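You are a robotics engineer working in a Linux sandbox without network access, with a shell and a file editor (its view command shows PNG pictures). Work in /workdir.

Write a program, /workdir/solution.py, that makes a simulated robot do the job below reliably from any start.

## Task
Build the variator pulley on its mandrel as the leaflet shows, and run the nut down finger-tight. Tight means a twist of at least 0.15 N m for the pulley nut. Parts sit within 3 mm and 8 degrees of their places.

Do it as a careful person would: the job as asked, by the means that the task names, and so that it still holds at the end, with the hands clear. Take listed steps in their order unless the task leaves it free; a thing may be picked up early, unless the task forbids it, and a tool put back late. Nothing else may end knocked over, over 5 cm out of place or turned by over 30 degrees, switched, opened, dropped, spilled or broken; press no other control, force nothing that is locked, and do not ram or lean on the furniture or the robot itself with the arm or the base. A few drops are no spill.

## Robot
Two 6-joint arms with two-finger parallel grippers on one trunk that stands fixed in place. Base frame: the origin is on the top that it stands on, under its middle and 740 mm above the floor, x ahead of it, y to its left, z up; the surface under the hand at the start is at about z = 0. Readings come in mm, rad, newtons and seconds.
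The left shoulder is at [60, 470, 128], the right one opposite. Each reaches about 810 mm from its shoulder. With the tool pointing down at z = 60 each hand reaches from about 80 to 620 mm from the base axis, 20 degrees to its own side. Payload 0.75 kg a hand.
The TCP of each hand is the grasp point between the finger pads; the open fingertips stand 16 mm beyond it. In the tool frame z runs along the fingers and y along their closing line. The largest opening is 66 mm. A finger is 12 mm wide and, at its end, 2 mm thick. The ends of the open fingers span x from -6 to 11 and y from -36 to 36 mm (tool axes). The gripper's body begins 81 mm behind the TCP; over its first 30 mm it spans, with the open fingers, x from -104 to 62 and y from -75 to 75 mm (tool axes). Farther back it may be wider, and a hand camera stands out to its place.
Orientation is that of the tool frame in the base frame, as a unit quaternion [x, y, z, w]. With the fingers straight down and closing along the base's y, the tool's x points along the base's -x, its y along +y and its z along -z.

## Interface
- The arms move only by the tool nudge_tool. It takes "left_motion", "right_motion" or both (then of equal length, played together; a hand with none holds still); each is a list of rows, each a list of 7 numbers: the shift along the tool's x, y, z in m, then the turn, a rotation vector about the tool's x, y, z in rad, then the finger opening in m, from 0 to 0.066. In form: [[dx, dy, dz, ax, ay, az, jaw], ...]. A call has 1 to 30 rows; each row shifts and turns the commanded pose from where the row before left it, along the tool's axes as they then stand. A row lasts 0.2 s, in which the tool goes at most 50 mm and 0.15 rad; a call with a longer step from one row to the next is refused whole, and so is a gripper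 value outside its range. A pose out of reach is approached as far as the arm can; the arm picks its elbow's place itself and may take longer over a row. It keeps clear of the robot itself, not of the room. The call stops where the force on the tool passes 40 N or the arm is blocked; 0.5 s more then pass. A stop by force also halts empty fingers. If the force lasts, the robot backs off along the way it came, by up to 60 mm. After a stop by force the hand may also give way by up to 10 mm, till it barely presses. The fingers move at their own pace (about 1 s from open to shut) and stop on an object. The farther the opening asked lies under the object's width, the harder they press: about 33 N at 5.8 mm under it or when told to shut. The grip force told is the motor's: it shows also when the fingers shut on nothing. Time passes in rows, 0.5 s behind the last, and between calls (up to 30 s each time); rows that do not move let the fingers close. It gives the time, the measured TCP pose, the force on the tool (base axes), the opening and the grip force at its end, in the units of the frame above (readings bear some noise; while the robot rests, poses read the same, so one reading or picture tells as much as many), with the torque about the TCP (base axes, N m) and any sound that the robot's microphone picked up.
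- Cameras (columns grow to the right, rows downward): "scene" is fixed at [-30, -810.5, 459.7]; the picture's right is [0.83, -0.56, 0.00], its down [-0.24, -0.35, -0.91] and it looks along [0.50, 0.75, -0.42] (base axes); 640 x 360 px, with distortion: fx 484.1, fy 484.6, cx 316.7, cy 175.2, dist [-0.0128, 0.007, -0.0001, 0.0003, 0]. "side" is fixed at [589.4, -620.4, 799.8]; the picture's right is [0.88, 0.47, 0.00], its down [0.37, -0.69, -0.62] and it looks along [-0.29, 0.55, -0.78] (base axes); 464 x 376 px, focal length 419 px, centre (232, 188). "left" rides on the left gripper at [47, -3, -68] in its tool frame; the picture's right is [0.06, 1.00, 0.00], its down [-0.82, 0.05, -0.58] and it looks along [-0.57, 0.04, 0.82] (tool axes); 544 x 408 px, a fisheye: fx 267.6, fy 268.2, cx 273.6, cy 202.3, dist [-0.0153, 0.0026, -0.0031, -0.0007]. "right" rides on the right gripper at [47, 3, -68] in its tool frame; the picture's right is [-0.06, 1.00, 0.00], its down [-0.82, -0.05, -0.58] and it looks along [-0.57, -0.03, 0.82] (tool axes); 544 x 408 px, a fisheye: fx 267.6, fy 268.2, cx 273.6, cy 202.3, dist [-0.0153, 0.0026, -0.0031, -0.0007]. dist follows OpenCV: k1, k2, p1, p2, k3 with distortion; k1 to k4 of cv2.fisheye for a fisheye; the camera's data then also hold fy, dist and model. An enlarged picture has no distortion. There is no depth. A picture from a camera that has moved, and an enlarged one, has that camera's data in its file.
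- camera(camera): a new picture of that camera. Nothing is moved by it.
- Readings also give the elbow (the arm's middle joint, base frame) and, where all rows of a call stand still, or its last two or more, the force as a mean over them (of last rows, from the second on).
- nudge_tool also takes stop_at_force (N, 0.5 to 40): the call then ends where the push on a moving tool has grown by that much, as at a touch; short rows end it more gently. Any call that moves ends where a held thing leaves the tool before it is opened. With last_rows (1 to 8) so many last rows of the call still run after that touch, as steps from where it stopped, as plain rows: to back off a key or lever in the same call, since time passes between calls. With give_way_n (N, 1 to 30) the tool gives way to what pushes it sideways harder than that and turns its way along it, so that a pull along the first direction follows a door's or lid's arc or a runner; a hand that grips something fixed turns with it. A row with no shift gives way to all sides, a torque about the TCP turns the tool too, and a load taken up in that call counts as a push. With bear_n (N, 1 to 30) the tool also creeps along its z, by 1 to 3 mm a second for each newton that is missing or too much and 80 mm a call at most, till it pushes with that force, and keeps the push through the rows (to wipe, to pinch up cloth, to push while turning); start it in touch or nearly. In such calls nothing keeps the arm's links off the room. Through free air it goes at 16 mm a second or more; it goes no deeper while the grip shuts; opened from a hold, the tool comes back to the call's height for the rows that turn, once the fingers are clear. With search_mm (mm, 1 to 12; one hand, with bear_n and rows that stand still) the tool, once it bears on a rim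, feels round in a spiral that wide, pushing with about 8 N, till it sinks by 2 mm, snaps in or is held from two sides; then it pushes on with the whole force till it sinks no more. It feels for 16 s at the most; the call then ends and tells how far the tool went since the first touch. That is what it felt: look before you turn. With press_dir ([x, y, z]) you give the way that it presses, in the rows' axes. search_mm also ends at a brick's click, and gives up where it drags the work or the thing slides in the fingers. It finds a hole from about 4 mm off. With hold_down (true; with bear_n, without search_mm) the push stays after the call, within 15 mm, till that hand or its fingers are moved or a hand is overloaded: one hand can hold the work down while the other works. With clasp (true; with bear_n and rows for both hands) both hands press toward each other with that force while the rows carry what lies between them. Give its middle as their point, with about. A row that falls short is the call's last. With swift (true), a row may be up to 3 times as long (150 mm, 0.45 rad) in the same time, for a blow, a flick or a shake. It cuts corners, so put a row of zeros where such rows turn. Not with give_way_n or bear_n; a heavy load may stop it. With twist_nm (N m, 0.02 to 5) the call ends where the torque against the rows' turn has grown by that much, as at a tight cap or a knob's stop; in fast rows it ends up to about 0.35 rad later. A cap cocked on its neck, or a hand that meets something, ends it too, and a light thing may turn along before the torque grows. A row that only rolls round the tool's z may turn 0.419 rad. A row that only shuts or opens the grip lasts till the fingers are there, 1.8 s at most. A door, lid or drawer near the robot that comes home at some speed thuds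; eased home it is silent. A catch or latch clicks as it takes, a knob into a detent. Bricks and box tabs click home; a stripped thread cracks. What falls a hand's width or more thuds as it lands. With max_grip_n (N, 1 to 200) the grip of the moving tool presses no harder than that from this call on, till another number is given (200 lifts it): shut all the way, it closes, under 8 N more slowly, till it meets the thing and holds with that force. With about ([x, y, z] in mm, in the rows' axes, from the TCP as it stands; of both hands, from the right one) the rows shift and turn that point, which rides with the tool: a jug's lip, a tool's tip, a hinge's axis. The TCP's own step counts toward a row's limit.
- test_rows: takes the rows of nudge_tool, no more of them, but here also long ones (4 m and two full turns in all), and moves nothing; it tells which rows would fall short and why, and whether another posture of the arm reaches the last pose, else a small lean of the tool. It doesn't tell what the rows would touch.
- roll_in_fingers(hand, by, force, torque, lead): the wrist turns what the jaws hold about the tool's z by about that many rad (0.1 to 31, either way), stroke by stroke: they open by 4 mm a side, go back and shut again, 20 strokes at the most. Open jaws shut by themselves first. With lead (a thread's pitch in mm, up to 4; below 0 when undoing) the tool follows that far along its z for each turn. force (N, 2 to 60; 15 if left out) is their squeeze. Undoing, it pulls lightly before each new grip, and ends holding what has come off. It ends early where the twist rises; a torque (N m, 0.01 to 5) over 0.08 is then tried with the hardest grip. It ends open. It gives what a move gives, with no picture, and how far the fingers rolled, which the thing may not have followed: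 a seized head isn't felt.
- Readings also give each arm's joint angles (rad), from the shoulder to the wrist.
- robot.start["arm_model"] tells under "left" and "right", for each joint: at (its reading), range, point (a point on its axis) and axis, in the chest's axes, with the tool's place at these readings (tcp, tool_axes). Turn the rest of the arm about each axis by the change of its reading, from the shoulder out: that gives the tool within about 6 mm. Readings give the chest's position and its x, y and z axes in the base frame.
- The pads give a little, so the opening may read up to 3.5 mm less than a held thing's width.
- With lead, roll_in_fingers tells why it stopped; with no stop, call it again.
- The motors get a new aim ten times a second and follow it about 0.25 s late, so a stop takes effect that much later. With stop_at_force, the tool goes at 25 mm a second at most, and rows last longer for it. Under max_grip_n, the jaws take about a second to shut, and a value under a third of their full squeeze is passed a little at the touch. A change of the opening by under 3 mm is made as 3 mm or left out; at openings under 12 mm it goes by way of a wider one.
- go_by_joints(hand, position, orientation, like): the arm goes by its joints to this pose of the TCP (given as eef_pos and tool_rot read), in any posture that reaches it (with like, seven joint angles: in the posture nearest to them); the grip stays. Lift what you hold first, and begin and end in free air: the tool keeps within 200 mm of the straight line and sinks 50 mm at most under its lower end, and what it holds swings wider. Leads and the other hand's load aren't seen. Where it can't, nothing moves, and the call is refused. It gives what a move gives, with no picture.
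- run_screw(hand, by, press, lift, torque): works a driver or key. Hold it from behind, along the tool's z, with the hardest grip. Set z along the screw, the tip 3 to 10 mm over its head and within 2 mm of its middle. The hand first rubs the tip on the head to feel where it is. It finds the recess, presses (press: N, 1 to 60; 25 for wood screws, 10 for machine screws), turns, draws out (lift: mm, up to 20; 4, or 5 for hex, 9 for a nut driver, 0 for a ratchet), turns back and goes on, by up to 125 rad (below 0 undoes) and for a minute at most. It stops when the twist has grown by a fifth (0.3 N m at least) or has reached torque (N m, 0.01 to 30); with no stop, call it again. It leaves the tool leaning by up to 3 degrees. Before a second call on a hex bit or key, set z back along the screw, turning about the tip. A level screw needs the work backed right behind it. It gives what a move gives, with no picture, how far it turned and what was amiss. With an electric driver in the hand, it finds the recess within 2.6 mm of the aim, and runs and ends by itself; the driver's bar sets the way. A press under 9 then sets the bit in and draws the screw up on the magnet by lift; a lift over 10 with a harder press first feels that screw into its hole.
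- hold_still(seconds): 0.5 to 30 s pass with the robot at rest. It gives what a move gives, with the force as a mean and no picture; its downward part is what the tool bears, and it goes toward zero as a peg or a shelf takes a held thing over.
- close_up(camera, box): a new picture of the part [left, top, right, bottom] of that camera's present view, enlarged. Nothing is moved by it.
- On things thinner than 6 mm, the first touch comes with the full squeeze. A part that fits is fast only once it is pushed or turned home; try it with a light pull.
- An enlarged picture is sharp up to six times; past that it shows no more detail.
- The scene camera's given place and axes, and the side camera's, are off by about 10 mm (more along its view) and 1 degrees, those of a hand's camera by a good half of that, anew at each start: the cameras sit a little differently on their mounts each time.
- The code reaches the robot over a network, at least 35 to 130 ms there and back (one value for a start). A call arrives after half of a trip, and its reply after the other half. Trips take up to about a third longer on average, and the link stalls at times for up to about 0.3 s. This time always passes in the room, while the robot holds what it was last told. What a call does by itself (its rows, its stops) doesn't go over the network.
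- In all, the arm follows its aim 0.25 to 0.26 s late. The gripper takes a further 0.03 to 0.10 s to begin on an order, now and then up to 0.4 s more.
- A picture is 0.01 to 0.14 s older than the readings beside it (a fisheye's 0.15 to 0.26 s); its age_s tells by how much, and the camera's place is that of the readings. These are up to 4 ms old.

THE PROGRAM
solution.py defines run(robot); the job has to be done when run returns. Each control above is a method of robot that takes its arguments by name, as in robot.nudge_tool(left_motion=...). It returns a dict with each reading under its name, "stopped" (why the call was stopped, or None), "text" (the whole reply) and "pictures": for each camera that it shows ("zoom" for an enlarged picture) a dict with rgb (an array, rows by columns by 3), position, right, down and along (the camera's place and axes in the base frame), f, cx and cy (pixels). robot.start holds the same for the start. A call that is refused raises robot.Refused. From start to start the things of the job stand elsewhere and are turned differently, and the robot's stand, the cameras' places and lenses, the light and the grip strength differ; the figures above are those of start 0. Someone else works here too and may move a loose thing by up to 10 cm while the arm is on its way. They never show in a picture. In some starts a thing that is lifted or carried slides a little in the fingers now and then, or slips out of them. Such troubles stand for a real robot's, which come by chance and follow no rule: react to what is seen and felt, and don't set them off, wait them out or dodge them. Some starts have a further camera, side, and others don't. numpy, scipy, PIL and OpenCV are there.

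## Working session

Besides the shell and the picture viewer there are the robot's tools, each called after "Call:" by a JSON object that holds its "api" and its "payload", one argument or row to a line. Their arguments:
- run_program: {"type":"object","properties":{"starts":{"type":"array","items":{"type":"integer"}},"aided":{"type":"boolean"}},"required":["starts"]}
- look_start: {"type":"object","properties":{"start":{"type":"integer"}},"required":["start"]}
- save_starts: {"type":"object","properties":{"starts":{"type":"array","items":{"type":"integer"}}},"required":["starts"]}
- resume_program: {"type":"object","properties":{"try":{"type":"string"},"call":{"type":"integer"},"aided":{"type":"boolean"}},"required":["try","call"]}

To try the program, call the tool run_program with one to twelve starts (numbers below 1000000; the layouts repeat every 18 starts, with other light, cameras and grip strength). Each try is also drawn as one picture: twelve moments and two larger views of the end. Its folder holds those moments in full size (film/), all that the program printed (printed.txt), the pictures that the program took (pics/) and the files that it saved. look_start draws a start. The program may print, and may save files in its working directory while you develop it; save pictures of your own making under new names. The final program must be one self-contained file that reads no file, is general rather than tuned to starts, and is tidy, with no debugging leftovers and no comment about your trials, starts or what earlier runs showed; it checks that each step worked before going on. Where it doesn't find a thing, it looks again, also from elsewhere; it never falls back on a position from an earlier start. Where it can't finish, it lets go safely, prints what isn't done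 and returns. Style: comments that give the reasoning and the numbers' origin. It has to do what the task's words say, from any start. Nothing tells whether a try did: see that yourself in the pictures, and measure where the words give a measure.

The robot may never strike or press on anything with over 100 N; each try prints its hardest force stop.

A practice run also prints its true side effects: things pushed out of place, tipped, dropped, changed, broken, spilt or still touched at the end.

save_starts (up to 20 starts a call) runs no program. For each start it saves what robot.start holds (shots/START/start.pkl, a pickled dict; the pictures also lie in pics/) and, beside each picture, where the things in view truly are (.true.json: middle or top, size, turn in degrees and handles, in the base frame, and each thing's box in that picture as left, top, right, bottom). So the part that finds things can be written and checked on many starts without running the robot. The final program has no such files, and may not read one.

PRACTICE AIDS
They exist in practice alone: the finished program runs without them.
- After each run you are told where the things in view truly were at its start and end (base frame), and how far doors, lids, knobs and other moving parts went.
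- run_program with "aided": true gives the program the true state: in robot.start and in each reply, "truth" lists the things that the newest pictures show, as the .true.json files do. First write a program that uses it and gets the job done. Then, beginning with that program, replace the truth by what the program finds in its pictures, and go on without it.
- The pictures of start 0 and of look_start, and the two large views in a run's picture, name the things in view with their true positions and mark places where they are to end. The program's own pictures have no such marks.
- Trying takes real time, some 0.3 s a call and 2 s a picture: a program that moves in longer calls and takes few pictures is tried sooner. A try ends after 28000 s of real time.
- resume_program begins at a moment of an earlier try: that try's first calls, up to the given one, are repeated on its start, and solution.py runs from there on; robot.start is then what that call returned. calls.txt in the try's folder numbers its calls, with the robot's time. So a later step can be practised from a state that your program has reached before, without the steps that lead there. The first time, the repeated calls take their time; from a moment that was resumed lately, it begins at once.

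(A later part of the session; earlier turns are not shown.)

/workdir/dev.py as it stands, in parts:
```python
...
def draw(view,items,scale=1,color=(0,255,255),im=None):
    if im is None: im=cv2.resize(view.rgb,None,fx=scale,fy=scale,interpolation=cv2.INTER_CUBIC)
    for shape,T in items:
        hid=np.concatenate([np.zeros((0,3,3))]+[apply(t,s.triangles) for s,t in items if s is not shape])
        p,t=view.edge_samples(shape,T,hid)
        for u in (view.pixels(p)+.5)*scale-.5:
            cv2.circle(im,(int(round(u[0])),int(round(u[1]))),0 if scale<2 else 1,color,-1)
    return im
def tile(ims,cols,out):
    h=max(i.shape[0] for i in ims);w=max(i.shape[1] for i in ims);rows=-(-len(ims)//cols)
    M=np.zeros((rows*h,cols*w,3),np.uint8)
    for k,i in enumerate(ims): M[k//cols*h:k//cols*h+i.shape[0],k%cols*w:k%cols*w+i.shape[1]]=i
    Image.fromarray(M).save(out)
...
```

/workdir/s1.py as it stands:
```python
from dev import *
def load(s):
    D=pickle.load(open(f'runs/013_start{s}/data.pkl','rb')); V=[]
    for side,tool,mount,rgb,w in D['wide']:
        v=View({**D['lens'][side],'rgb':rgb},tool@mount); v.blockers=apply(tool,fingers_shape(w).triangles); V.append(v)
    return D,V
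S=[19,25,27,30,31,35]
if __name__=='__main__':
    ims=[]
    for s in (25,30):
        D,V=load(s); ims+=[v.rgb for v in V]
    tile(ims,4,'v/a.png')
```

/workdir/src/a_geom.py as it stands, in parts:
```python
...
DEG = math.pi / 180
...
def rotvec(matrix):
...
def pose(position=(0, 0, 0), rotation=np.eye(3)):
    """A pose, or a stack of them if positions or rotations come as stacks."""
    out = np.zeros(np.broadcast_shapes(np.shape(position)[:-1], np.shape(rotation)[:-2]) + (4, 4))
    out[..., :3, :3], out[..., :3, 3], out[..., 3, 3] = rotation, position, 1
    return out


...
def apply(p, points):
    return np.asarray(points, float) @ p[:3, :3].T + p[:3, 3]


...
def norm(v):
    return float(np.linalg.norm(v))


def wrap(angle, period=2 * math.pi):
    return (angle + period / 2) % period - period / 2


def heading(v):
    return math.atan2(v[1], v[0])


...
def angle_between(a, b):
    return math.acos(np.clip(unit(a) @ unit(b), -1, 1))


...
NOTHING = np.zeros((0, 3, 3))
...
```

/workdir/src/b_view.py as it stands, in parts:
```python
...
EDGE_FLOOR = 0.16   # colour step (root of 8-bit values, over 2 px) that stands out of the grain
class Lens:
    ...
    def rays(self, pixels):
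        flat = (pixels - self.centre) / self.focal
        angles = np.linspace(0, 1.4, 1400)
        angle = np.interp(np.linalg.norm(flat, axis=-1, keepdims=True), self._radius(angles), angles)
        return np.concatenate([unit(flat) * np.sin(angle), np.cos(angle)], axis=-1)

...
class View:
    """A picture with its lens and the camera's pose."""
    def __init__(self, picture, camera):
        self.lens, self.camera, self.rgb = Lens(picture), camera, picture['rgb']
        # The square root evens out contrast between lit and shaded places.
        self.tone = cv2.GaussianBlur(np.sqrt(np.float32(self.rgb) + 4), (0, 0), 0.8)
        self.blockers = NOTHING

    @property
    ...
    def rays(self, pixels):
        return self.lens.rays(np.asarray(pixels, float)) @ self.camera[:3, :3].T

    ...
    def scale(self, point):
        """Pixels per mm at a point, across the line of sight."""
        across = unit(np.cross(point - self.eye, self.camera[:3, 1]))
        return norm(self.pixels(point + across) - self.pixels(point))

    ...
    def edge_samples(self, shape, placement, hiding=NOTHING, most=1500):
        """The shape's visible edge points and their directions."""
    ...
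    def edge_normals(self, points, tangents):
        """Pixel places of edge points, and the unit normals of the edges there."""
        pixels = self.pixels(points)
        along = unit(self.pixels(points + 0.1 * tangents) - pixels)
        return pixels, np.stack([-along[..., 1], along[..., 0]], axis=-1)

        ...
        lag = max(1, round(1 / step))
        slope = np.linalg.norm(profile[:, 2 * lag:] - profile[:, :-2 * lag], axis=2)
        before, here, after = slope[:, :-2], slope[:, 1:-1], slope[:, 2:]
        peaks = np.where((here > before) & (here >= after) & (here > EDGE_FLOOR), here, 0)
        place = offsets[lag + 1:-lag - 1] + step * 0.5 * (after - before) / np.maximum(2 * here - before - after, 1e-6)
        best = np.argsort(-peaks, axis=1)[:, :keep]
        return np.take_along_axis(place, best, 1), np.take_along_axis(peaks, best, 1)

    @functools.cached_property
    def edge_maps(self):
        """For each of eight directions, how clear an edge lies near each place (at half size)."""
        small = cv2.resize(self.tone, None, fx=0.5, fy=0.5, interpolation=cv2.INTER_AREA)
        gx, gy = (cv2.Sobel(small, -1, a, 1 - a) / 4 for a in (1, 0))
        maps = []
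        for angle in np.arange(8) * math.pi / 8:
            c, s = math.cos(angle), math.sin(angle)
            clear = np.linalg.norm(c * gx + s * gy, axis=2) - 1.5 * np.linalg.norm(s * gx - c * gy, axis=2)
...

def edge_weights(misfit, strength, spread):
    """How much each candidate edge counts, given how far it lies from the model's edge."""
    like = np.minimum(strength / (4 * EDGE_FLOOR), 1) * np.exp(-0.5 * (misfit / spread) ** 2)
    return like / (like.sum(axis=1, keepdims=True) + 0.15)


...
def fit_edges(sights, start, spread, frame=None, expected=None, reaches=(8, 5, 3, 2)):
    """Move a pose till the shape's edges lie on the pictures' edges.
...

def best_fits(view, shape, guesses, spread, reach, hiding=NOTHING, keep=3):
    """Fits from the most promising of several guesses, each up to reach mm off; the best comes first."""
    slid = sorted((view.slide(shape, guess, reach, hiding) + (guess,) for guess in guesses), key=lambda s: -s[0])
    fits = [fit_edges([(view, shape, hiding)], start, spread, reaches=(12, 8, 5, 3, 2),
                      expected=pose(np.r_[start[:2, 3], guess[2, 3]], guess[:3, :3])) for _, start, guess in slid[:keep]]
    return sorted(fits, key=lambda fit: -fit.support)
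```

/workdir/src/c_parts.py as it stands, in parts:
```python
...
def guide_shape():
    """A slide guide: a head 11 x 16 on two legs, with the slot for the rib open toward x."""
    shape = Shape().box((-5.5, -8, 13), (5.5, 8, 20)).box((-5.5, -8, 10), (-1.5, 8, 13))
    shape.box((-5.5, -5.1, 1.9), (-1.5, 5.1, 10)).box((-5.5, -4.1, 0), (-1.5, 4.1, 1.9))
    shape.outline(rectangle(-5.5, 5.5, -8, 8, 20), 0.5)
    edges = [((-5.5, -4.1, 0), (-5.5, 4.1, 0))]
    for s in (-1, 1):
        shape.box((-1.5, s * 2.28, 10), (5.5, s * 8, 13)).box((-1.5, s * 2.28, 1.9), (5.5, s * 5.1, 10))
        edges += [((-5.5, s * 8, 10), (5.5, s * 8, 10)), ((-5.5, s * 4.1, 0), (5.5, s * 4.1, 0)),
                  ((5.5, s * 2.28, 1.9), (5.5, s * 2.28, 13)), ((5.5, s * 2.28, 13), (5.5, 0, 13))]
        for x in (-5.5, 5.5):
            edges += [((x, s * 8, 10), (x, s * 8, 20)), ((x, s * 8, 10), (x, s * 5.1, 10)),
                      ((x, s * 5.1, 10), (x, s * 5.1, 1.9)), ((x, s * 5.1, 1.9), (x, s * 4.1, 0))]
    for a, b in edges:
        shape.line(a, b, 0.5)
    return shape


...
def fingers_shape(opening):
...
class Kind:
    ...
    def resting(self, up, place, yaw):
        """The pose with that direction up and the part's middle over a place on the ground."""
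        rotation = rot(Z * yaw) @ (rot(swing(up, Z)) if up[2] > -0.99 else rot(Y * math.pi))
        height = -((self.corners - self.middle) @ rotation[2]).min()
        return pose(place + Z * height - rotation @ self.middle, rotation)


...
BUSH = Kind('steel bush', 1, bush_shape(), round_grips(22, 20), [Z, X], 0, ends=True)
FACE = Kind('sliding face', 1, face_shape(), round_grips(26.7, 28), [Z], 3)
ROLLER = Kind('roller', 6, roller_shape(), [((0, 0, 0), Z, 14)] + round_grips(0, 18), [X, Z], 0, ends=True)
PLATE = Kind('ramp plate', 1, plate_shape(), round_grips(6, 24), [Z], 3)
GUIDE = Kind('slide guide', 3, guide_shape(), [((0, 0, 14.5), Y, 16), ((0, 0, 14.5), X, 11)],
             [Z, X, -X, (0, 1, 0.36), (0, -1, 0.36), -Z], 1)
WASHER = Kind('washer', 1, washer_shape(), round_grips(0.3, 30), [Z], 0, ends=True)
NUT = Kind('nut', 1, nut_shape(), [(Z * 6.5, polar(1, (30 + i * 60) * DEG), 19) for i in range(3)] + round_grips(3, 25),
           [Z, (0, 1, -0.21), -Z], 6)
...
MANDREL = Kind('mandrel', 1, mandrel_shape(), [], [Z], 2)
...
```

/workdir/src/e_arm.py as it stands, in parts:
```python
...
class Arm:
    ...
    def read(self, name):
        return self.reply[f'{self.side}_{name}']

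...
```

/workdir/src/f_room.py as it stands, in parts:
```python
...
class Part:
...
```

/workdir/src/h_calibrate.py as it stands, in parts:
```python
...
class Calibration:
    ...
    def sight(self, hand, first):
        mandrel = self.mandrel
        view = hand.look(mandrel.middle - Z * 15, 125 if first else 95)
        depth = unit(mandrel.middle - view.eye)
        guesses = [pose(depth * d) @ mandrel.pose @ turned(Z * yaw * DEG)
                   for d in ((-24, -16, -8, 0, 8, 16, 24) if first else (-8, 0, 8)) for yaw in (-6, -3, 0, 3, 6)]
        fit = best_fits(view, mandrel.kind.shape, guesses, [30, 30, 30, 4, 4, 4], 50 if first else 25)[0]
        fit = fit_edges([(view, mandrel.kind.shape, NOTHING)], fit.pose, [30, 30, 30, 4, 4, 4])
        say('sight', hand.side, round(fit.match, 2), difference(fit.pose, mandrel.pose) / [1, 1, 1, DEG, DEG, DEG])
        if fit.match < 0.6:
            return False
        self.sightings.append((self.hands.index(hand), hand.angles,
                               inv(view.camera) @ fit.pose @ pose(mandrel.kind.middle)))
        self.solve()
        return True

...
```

View /workdir/v/a.png

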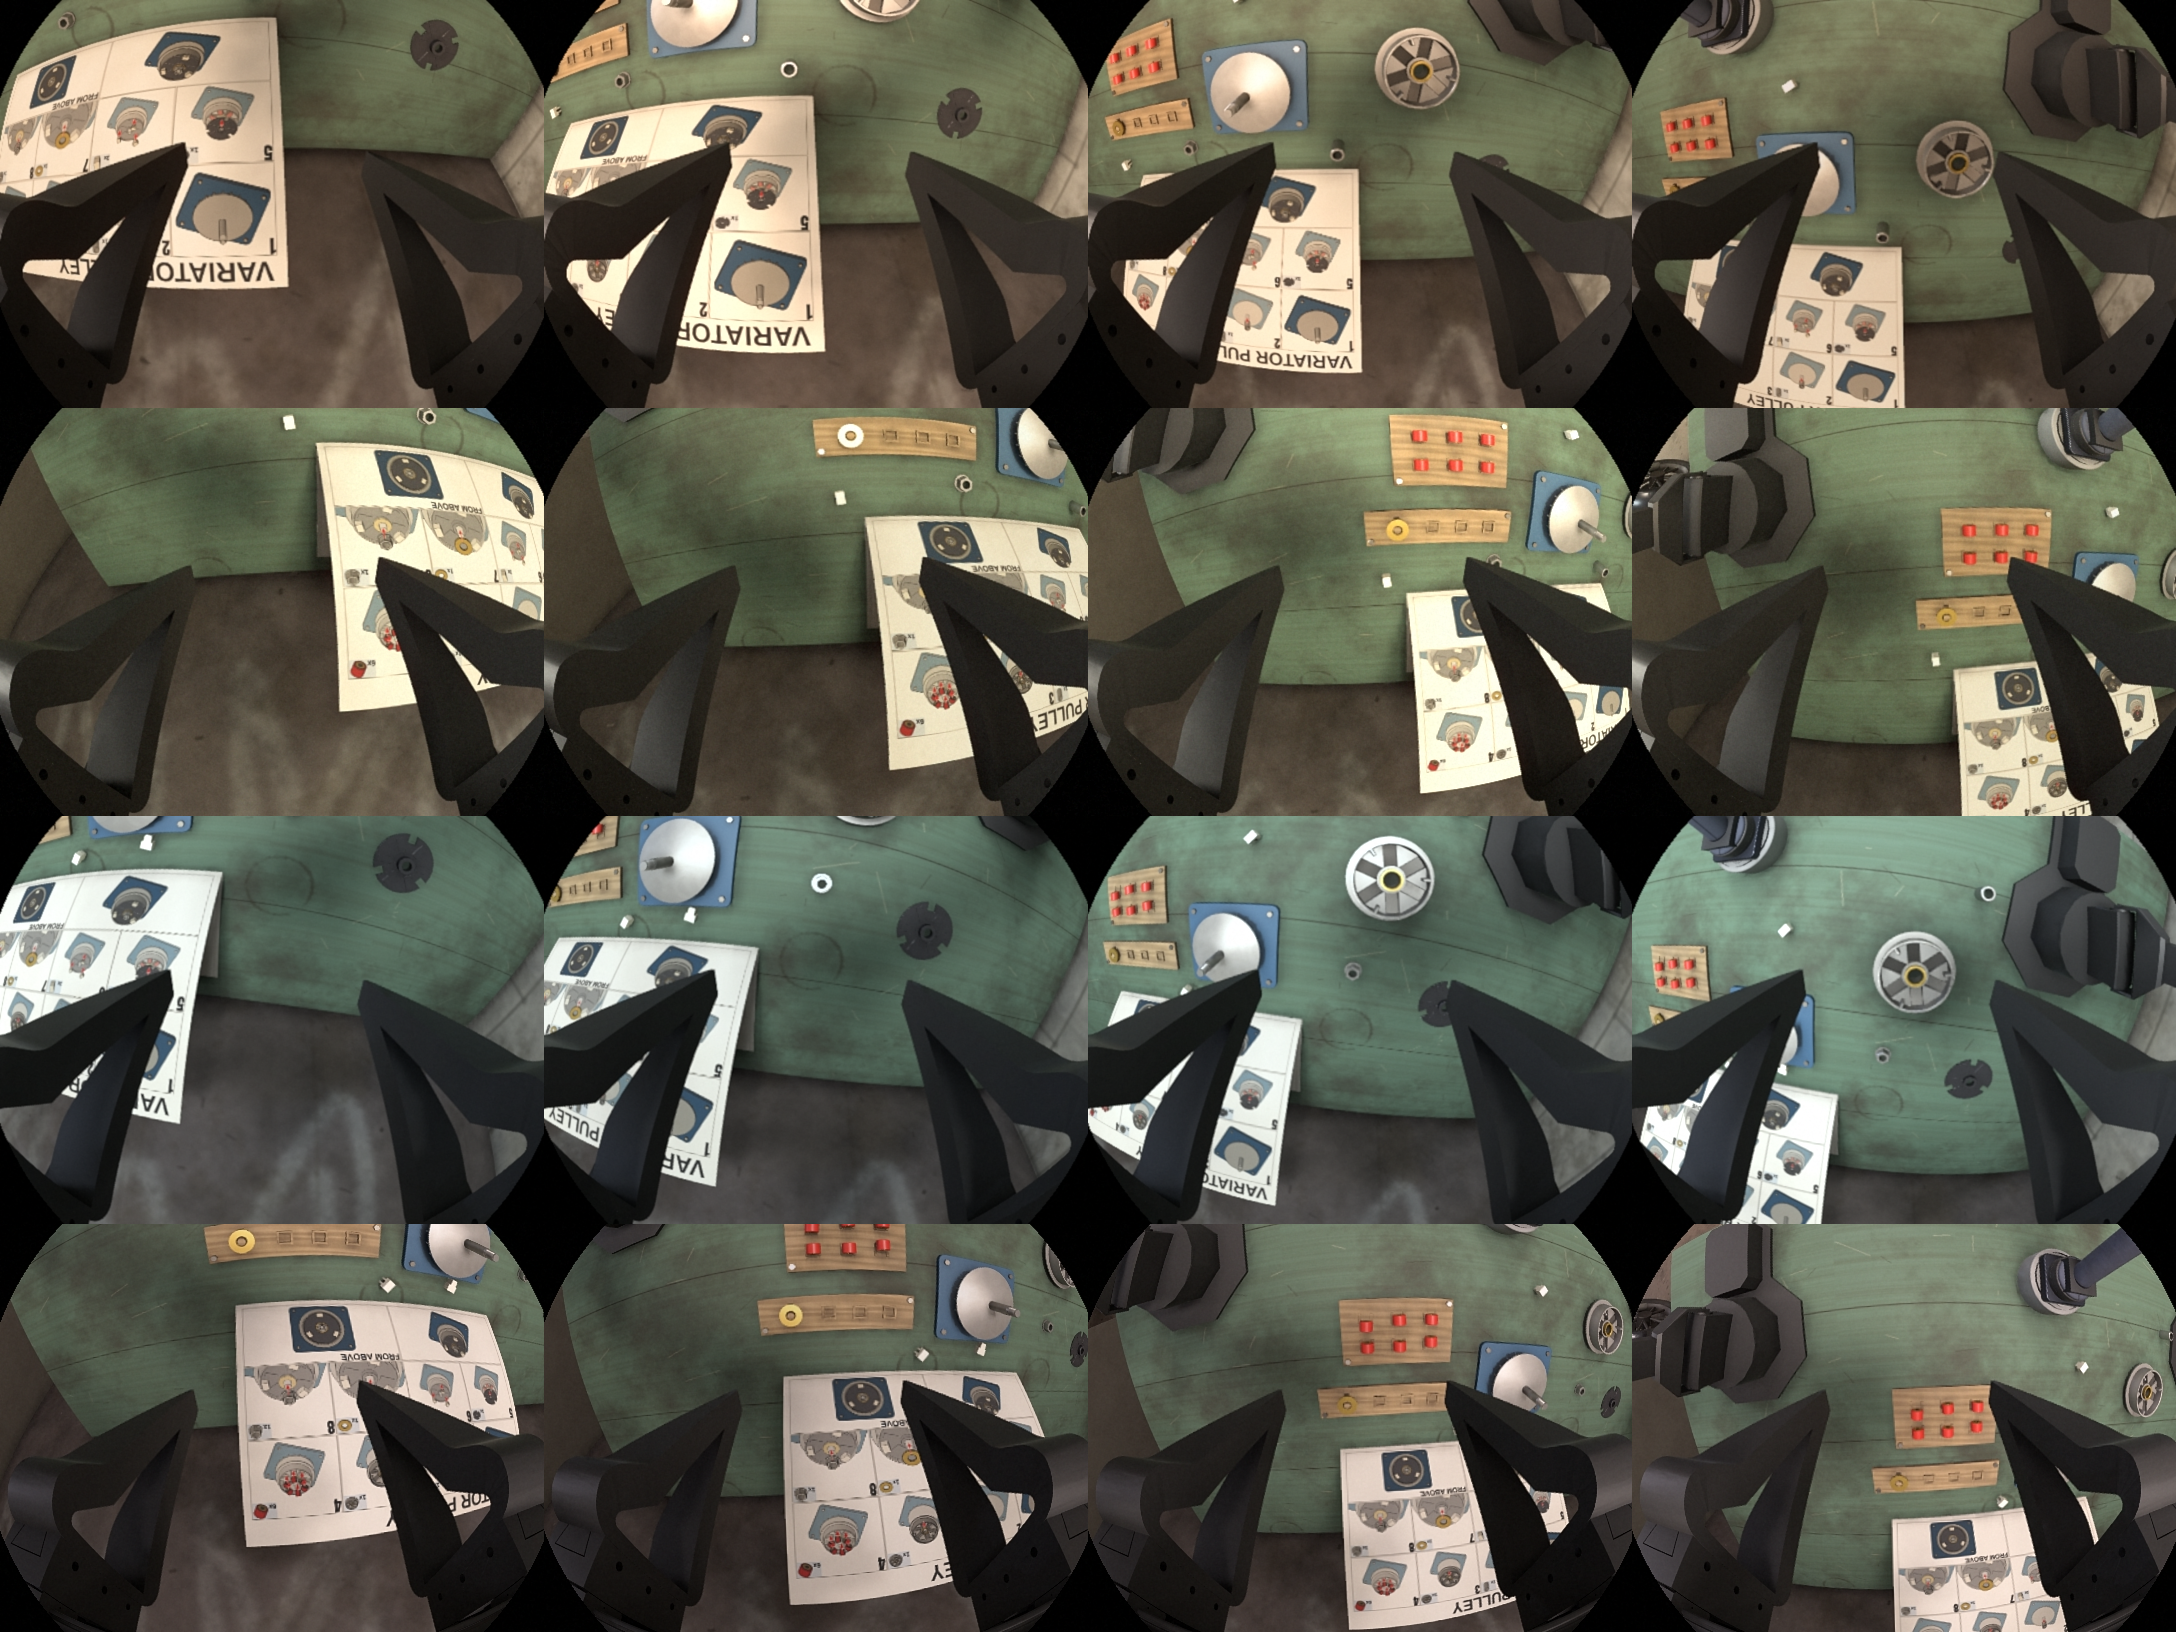

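```bash
cd /workdir && cat > s2.py <<'E'
from s1 import *
ims=[]
for s in S:
    D,V=load(s)
    for v in (V[2],V[6]):
        L=np.log(cv2.GaussianBlur(np.float32(v.rgb),(0,0),1.0)+6)
        top=L[:150].reshape(-1,3); g=top[:,1]-(top[:,0]+top[:,2])/2
        ref=np.median(top[g>np.percentile(g,60)],0); L=L-ref
        green=L[...,1]-(L[...,0]+L[...,2])/2; warm=L[...,0]-L[...,2]
        im=np.clip(np.dstack([-green*600,128+warm*100,128+L[...,1]*80]),0,255).astype(np.uint8)[:200]
        ims.append(np.hstack([v.rgb[:200],np.dstack([im[...,0]]*3),np.dstack([im[...,1]]*3)])); print(s,np.exp(ref))
tile(ims[:8],1,'v/a.png')
E
OMP_NUM_THREADS=1 python3 s2.py
```

```text
19 [ 90.16 100.75  81.52]
19 [126.33 136.24 110.33]
25 [107.92 112.24  84.24]
25 [133.05 143.55 107.7 ]
27 [103.12 114.7   92.98]
27 [105.04 117.23  97.04]
30 [104.98 126.79 110.75]
30 [113.23 123.7  103.94]
31 [110.13 122.48 100.18]
31 [110.91 116.31  90.37]
35 [86.08 96.11 75.97]
35 [128.75 145.13 115.41]
```

View /workdir/v/a.png

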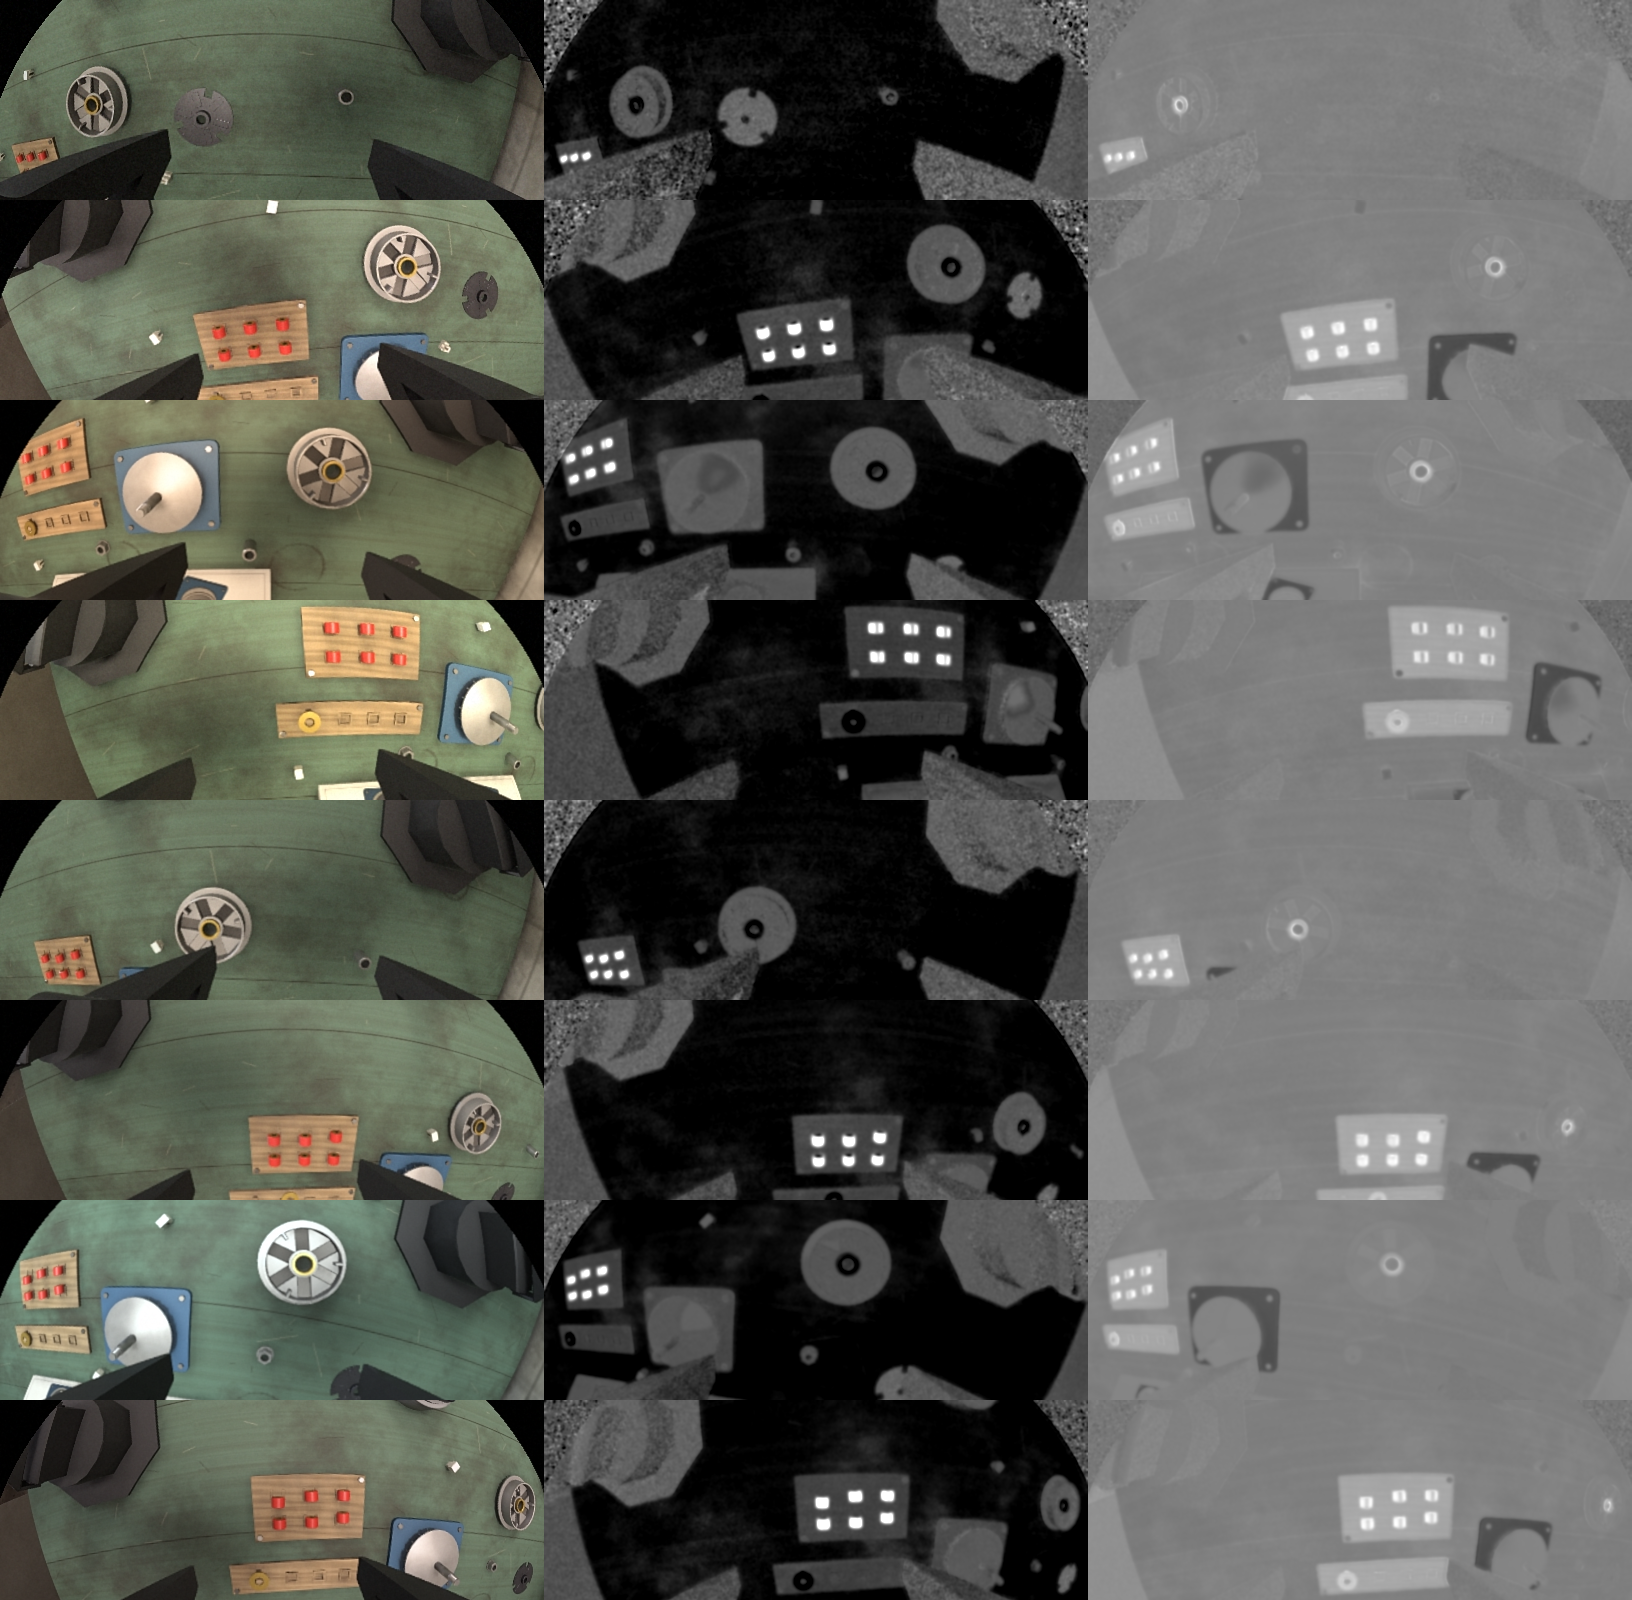

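```bash
cd /workdir && python3 - <<'E'
p='src/b_view.py'; s=open(p).read()
a=s.index('    @functools.cached_property'); b=s.index('def edge_weights')
s=s[:a]+'''    def edge_maps(self, shrink):
        """For each of eight directions, how clear an edge lies near each place of the shrunk picture."""
        if shrink not in self.maps:
            small = cv2.resize(self.tone, None, fx=1 / shrink, fy=1 / shrink, interpolation=cv2.INTER_AREA)
            gx, gy = (cv2.Sobel(small, -1, a, 1 - a) / 4 for a in (1, 0))
            maps = []
            for angle in np.arange(8) * math.pi / 8:
                c, s = math.cos(angle), math.sin(angle)
                clear = np.linalg.norm(c * gx + s * gy, axis=2) - 1.5 * np.linalg.norm(s * gx - c * gy, axis=2)
                clear = cv2.dilate(np.maximum(clear - EDGE_FLOOR, 0), np.ones((3, 3)))
                maps.append(clear / (clear + 4 * EDGE_FLOOR))
            self.maps[shrink] = np.array(maps)
        return self.maps[shrink]

    def slide(self, shape, placement, reach, hiding=NOTHING, shrink=2):
        """Shift a shape across the view, by up to reach mm, to where its edges agree best."""
        points, tangents = self.edge_samples(shape, placement, hiding, most=240)
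        if len(points) < 12:
            return 0.0, placement
        pixels, normals = self.edge_normals(points, tangents)
        middle = points.mean(axis=0)
        r = math.ceil(reach * self.scale(middle) / shrink)
        maps = np.pad(self.edge_maps(shrink), ((0, 0), (r, r + 1), (r, r + 1)))
        kinds = np.round(np.arctan2(normals[:, 1], normals[:, 0]) * 8 / math.pi).astype(int) % 8
        score = sum(maps[kind, v:v + 2 * r + 1, u:u + 2 * r + 1]
                    for kind, (u, v) in zip(kinds, np.int32((pixels + 0.5) / shrink)))
        score = cv2.GaussianBlur(score / len(points), (0, 0), 0.8)
        shift = shrink * (np.array(np.unravel_index(score.argmax(), score.shape))[::-1] - r)
        moved = self.eye + self.rays(self.pixels(middle) + shift) * norm(middle - self.eye)
        return float(score.max()), pose(moved - middle) @ placement


'''+s[b:]
s=s.replace("        self.blockers = NOTHING\n","        self.blockers, self.maps = NOTHING, {}\n")
a=s.index('def best_fits')
s=s[:a]+'''def best_fits(view, kind, guesses, spread, reach, hiding=NOTHING, keep=3):
    """Fits from the most promising of several guesses, each up to reach mm off; the best comes first."""
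    # Shrunk to a radius of some 35 px, a shape may be 5 degrees or a twentieth of its size off.
    shrink = int(np.clip(round(kind.radius * view.scale(apply(guesses[0], kind.middle)) / 35), 2, 6))
    slid = [view.slide(kind.shape, guess, reach, hiding, shrink) + (guess,) for guess in guesses]
    fits = []
    for _, start, guess in sorted(slid, key=lambda s: -s[0])[:keep]:
        expected = pose(np.r_[start[:2, 3], guess[2, 3]], guess[:3, :3])
        fits.append(fit_edges([(view, kind.shape, hiding)], start, spread, pose(apply(start, kind.middle)), expected,
                              reaches=(4 * shrink, 3 * shrink, 2 * shrink, 4, 3, 2)))
    return sorted(fits, key=lambda fit: -fit.support)
'''
open(p,'w').write(s)
p='src/h_calibrate.py'; s=open(p).read()
s=s.replace("best_fits(view, mandrel.kind.shape,","best_fits(view, MANDREL,"); open(p,'w').write(s)
p='src/c_parts.py'; s=open(p).read()
s=s.replace('''    edges = [((-5.5, -4.1, 0), (-5.5, 4.1, 0))]''','''    edges = [((-5.5, -4.1, 0), (-5.5, 4.1, 0)), ((-1.5, -8, 20), (-1.5, 8, 20))]     # a seam shows on its top''')
open(p,'w').write(s)
E
cat > s3.py <<'E'
from s1 import *
import time,sys
NAME={'steel bush':BUSH,'sliding pulley face':FACE,'ramp plate':PLATE,'roller weight':ROLLER,'slide guide':GUIDE,'thick washer':WASHER,'pulley nut':NUT}
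def yaws(kind,up):
    axial=abs(up[2])>.99
    period=(2*math.pi/kind.order if kind.order else 0.1) if axial else (math.pi if len(kind.swaps)>1 else 2*math.pi)
    return np.arange(0,period-1e-6,10*DEG)
def zoomviews(D):
    for t,vs in D['zoom']:
        for k,(p,tool,mount) in enumerate(vs):
            v=View(p,tool@mount); v.blockers=apply(tool,fingers_shape(66).triangles); yield t,k,v
if __name__=='__main__':
  ims=[]
  for s in map(int,sys.argv[1:]):
    D,V=load(s); mand=Part(MANDREL,D['mandrel'])
    for t,k,v in zoomviews(D):
        K=NAME[t['name']]; c=np.array(t['centre']); t0=time.time(); res=[]
        for kind in ([FACE,PLATE] if K in(FACE,PLATE) else [ROLLER] if K is ROLLER else [GUIDE,NUT,BUSH,WASHER]):
            g=c[2]-t['size'][2]/2 if K in(WASHER,) else 8 if K is ROLLER else 0
            for ri,up in enumerate(kind.rests):
                G=[kind.resting(up,np.array([c[0],c[1],g]),y) for y in yaws(kind,up)]
                sp=[10,10,4,2,2,10] if kind is not WASHER else [10,10,4,8,8,10]
                for f in best_fits(v,kind,G,sp,20,mand.triangles,keep=3 if len(G)>20 else 2): res.append((f,kind,ri))
        res.sort(key=lambda r:-r[0].support); f,kind,ri=res[0]
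        def same(r): return r[1] is kind and (kind is not GUIDE or norm(rotvec(r[0].pose[:3,:3]@f.pose[:3,:3].T))<.4) and r[2]==ri
        o=[r for r in res if not same(r)][0]
        print(s,t['name'][-6:],k,'OK' if kind is K else 'WRONG',ri,'m%.2f s%3.0f'%(f.match,f.support),apply(f.pose,kind.middle)-c,'yaw %4.0f'%(wrap(heading(f.pose[:,0])-t['yaw']*DEG)/DEG),'tilt %.0f/%s'%(angle_between(f.pose[:3,2],Z)/DEG,t['tilt']),'| next',o[1].name[-6:],o[2],'m%.2f s%3.0f'%(o[0].match,o[0].support),'%.1fs'%(time.time()-t0))
        ims.append(cv2.resize(draw(v,[(kind.shape,f.pose)],2),(300,300),interpolation=cv2.INTER_AREA))
  tile(ims,7,f'v/id{sys.argv[1]}.png')
E
export OMP_NUM_THREADS=1; (python3 s3.py 19 27 > /tmp/1.txt &  python3 s3.py 31 35 > /tmp/2.txt; wait); cat /tmp/1.txt /tmp/2.txt
```

```text
19 l bush 0 OK 0 m0.81 s174 [1.56 0.15 0.03] yaw   43 tilt 0/0 | next  guide 1 m0.48 s 30 2.4s
19 y face 0 OK 0 m0.81 s429 [ 1.18 -1.84  0.95] yaw  -90 tilt 0/0 | next  plate 0 m0.39 s -5 0.8s
19  plate 0 OK 0 m0.82 s315 [ 1.45 -1.02 -0.07] yaw  150 tilt 0/0 | next g face 0 m0.27 s-131 0.7s
19 weight 0 OK 0 m0.79 s127 [ 3.61 -1.27 -0.09] yaw   86 tilt 90/90 | next roller 1 m0.36 s-14 0.2s
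19 weight 0 OK 0 m0.82 s134 [ 3.37 -1.06  0.18] yaw   86 tilt 90/90 | next roller 1 m0.38 s -8 0.2s
19  guide 0 OK 5 m0.75 s113 [ 2.49 -0.51  1.1 ] yaw    0 tilt 176/180 | next  guide 5 m0.68 s101 2.3s
19  guide 1 OK 5 m0.73 s118 [ 2.54 -0.59  0.82] yaw    0 tilt 179/180 | next  guide 5 m0.69 s 97 2.2s
19  guide 2 OK 5 m0.74 s103 [ 1.62 -0.75 -1.54] yaw    0 tilt 179/180 | next  guide 5 m0.67 s 90 2.3s
19  guide 0 OK 0 m0.76 s120 [ 2.06 -1.82  3.18] yaw   -0 tilt 3/0 | next  guide 0 m0.69 s 85 2.3s
19  guide 1 OK 0 m0.74 s101 [ 4.53 -1.   -1.57] yaw    1 tilt 0/0 | next  guide 0 m0.61 s 71 2.3s
19  guide 2 OK 0 m0.82 s140 [ 5.45 -1.23 -1.14] yaw    1 tilt 0/0 | next  guide 0 m0.74 s 99 2.4s
19  guide 0 OK 0 m0.82 s139 [ 3.66 -2.22  0.02] yaw    0 tilt 0/0 | next  guide 0 m0.71 s 93 2.4s
19 washer 0 OK 0 m0.61 s 67 [ 3.79 -0.02 -1.37] yaw   90 tilt 6/0 | next  guide 3 m0.46 s 16 2.2s
19 washer 1 OK 0 m0.76 s117 [ 3.9  -0.37 -1.86] yaw   90 tilt 0/0 | next nut 2 m0.55 s 40 2.3s
19 washer 2 OK 0 m0.74 s111 [ 4.87 -0.05 -0.94] yaw   90 tilt 0/0 | next l bush 1 m0.47 s 28 2.2s
19 ey nut 0 OK 0 m0.76 s143 [ 1.87 -0.5   0.57] yaw    1 tilt 0/0 | next nut 2 m0.51 s 29 2.3s
27 l bush 0 OK 0 m0.82 s183 [-7.21  3.18  0.84] yaw  120 tilt 0/0 | next  guide 1 m0.42 s  8 2.3s
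27 y face 0 OK 0 m0.80 s415 [-1.59  2.07  0.08] yaw  -89 tilt 0/0 | next  plate 0 m0.38 s-12 0.6s
27  plate 0 OK 0 m0.80 s306 [-6.17  5.83  1.42] yaw   32 tilt 0/0 | next g face 0 m0.20 s-204 0.7s
27 weight 0 OK 0 m0.82 s108 [ 3.03  3.13 -0.22] yaw  -92 tilt 90/90 | next roller 1 m0.42 s  7 0.2s
27 weight 0 OK 0 m0.84 s103 [ 3.78  2.87 -0.46] yaw  -93 tilt 90/90 | next roller 1 m0.36 s-12 0.3s
27  guide 0 OK 0 m0.81 s122 [ 3.18  5.85 -1.2 ] yaw    1 tilt 1/0 | next  guide 0 m0.63 s 75 2.5s
27  guide 1 OK 0 m0.79 s113 [ 3.12  6.32 -1.21] yaw    1 tilt 1/0 | next  guide 0 m0.66 s 87 2.4s
27  guide 2 OK 0 m0.81 s138 [ 3.34  6.41 -1.  ] yaw    1 tilt 1/0 | next  guide 0 m0.69 s 86 2.4s
27  guide 0 OK 1 m0.73 s127 [-1.83  5.35  0.02] yaw  126 tilt 90/90 | next  guide 2 m0.71 s102 2.5s
27  guide 1 OK 1 m0.72 s118 [-2.36  5.   -0.23] yaw -159 tilt 90/90 | next  guide 2 m0.65 s 80 2.4s
27  guide 2 OK 1 m0.72 s111 [-2.26  4.69  0.74] yaw   -8 tilt 91/90 | next  guide 2 m0.68 s 83 2.4s
27  guide 0 OK 0 m0.79 s117 [-0.13  2.27  0.21] yaw    1 tilt 0/0 | next  guide 0 m0.64 s 79 2.4s
27  guide 1 OK 0 m0.76 s119 [1.27 2.69 1.08] yaw    1 tilt 2/0 | next  guide 0 m0.66 s 75 2.4s
27  guide 2 OK 0 m0.80 s116 [ 0.83  2.31 -0.15] yaw    2 tilt 0/0 | next  guide 0 m0.61 s 71 2.4s
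27 washer 0 OK 0 m0.51 s 35 [ 4.84  4.23 -0.21] yaw   89 tilt 7/13 | next  guide 5 m0.49 s 29 2.3s
27 washer 1 OK 0 m0.70 s 84 [ 3.2   5.31 -2.05] yaw   92 tilt 24/13 | next  guide 4 m0.39 s -2 2.3s
27 washer 2 OK 0 m0.61 s 67 [ 2.81  4.46 -1.18] yaw   89 tilt 12/13 | next nut 1 m0.47 s 23 2.3s
27 ey nut 0 OK 0 m0.78 s164 [ 1.85  7.1  -0.97] yaw  -59 tilt 1/0 | next  guide 2 m0.46 s 19 2.3s
31 l bush 0 OK 0 m0.82 s181 [-4.64 -0.02 -0.4 ] yaw  -21 tilt 0/0 | next nut 1 m0.41 s  2 2.5s
31 y face 0 OK 0 m0.77 s381 [-4.47 -0.09 -0.14] yaw  -90 tilt 0/0 | next  plate 0 m0.33 s-54 0.8s
31  plate 0 OK 0 m0.79 s293 [-5.01 -0.91 -0.44] yaw  150 tilt 0/0 | next g face 0 m0.19 s-221 0.7s
31 weight 0 OK 0 m0.83 s125 [-4.47 -0.05  0.54] yaw  -86 tilt 90/90 | next roller 1 m0.49 s 31 0.2s
31 weight 0 OK 0 m0.82 s107 [-4.81  0.13  0.8 ] yaw  -86 tilt 90/90 | next roller 1 m0.49 s 30 0.2s
31  guide 0 OK 0 m0.81 s138 [-4.39 -0.71  0.42] yaw    0 tilt 2/0 | next  guide 0 m0.71 s 91 2.3s
31  guide 1 OK 0 m0.75 s102 [-5.51 -0.39  0.41] yaw    0 tilt 1/0 | next  guide 0 m0.61 s 70 2.3s
31  guide 2 OK 0 m0.76 s118 [-4.68  1.39 -0.53] yaw    0 tilt 2/0 | next  guide 0 m0.59 s 55 2.3s
31  guide 0 OK 0 m0.72 s 95 [-4.21  1.17  1.24] yaw    1 tilt 1/0 | next  guide 0 m0.61 s 71 2.4s
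31  guide 1 OK 0 m0.78 s126 [-5.67 -0.59  0.74] yaw    0 tilt 0/0 | next  guide 0 m0.72 s 94 2.4s
31  guide 2 OK 0 m0.85 s 96 [-4.36  0.82  1.62] yaw    0 tilt 1/0 | next  guide 0 m0.73 s 71 2.3s
31  guide 0 OK 0 m0.81 s122 [-4.14 -0.43  2.15] yaw   -1 tilt 0/0 | next  guide 0 m0.62 s 74 2.3s
31  guide 1 OK 0 m0.83 s 93 [-3.28  1.06  4.46] yaw   -1 tilt 1/0 | next  guide 0 m0.71 s 66 2.3s
31 washer 0 OK 0 m0.69 s 91 [-6.39 -0.49  0.28] yaw  102 tilt 16/10 | next  guide 1 m0.52 s 45 2.3s
31 washer 1 WRONG 4 m0.64 s 58 [  4.67 -19.14   8.27] yaw  100 tilt 71/10 | next washer 0 m0.57 s 56 2.2s
31 washer 2 OK 0 m0.71 s101 [-5.73  0.3   1.06] yaw  101 tilt 10/10 | next nut 2 m0.55 s 38 2.3s
31 ey nut 0 OK 0 m0.81 s173 [-4.4  -1.05 -1.61] yaw -120 tilt 1/0 | next  guide 0 m0.46 s 18 2.5s
35 l bush 0 OK 0 m0.80 s172 [-2.81  2.04 -0.86] yaw  -88 tilt 0/0 | next  guide 4 m0.54 s 40 2.4s
35 y face 0 OK 0 m0.78 s392 [-4.77  2.75  1.07] yaw  151 tilt 0/0 | next  plate 0 m0.36 s-33 0.6s
35  plate 0 OK 0 m0.78 s297 [-4.27  2.97 -2.46] yaw  150 tilt 0/0 | next g face 0 m0.17 s-239 0.6s
35 weight 0 OK 0 m0.82 s 95 [-3.22  2.55  0.74] yaw  -89 tilt 90/90 | next roller 1 m0.46 s 20 0.2s
35 weight 0 OK 0 m0.82 s 96 [-3.09  2.87  0.85] yaw  -90 tilt 90/90 | next roller 1 m0.46 s 18 0.2s
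35  guide 0 OK 0 m0.82 s139 [-2.92  2.34 -0.72] yaw   -0 tilt 0/0 | next  guide 0 m0.72 s 93 2.4s
35  guide 0 OK 0 m0.76 s121 [-3.53  1.99 -0.47] yaw    1 tilt 0/0 | next  guide 0 m0.70 s 90 2.4s
35  guide 0 OK 0 m0.81 s136 [-2.46  2.72  0.94] yaw   -1 tilt 0/0 | next  guide 0 m0.73 s 96 2.4s
35  guide 1 OK 0 m0.78 s112 [-2.08  3.57  0.5 ] yaw   -0 tilt 1/0 | next  guide 0 m0.61 s 69 2.4s
35  guide 2 OK 0 m0.81 s148 [-3.02  2.53  0.03] yaw   -1 tilt 0/0 | next  guide 0 m0.72 s102 2.5s
35 washer 0 OK 0 m0.74 s111 [-2.46  2.75  0.69] yaw  107 tilt 0/0 | next nut 1 m0.56 s 49 2.4s
35 washer 1 OK 0 m0.74 s110 [-3.64  2.13 -0.12] yaw  107 tilt 0/0 | next  guide 2 m0.41 s  3 2.3s
35 washer 2 OK 0 m0.76 s117 [-3.31  2.89  0.09] yaw  107 tilt 0/0 | next nut 2 m0.53 s 35 2.3s
35 ey nut 0 OK 0 m0.76 s152 [-4.37  2.72  0.12] yaw   -0 tilt 1/0 | next  guide 5 m0.46 s 13 2.3s
```

```bash
cd /workdir && cat > t.py <<'E'
from s3 import *
ims=[]
for s in (27,31,35,30):
    D,V=load(s)
    for t,k,v in zoomviews(D):
        if t['name']=='thick washer': ims.append(v.rgb)
tile(ims,3,'v/a.png')
E
python3 t.py
```

```text
(no output)
```

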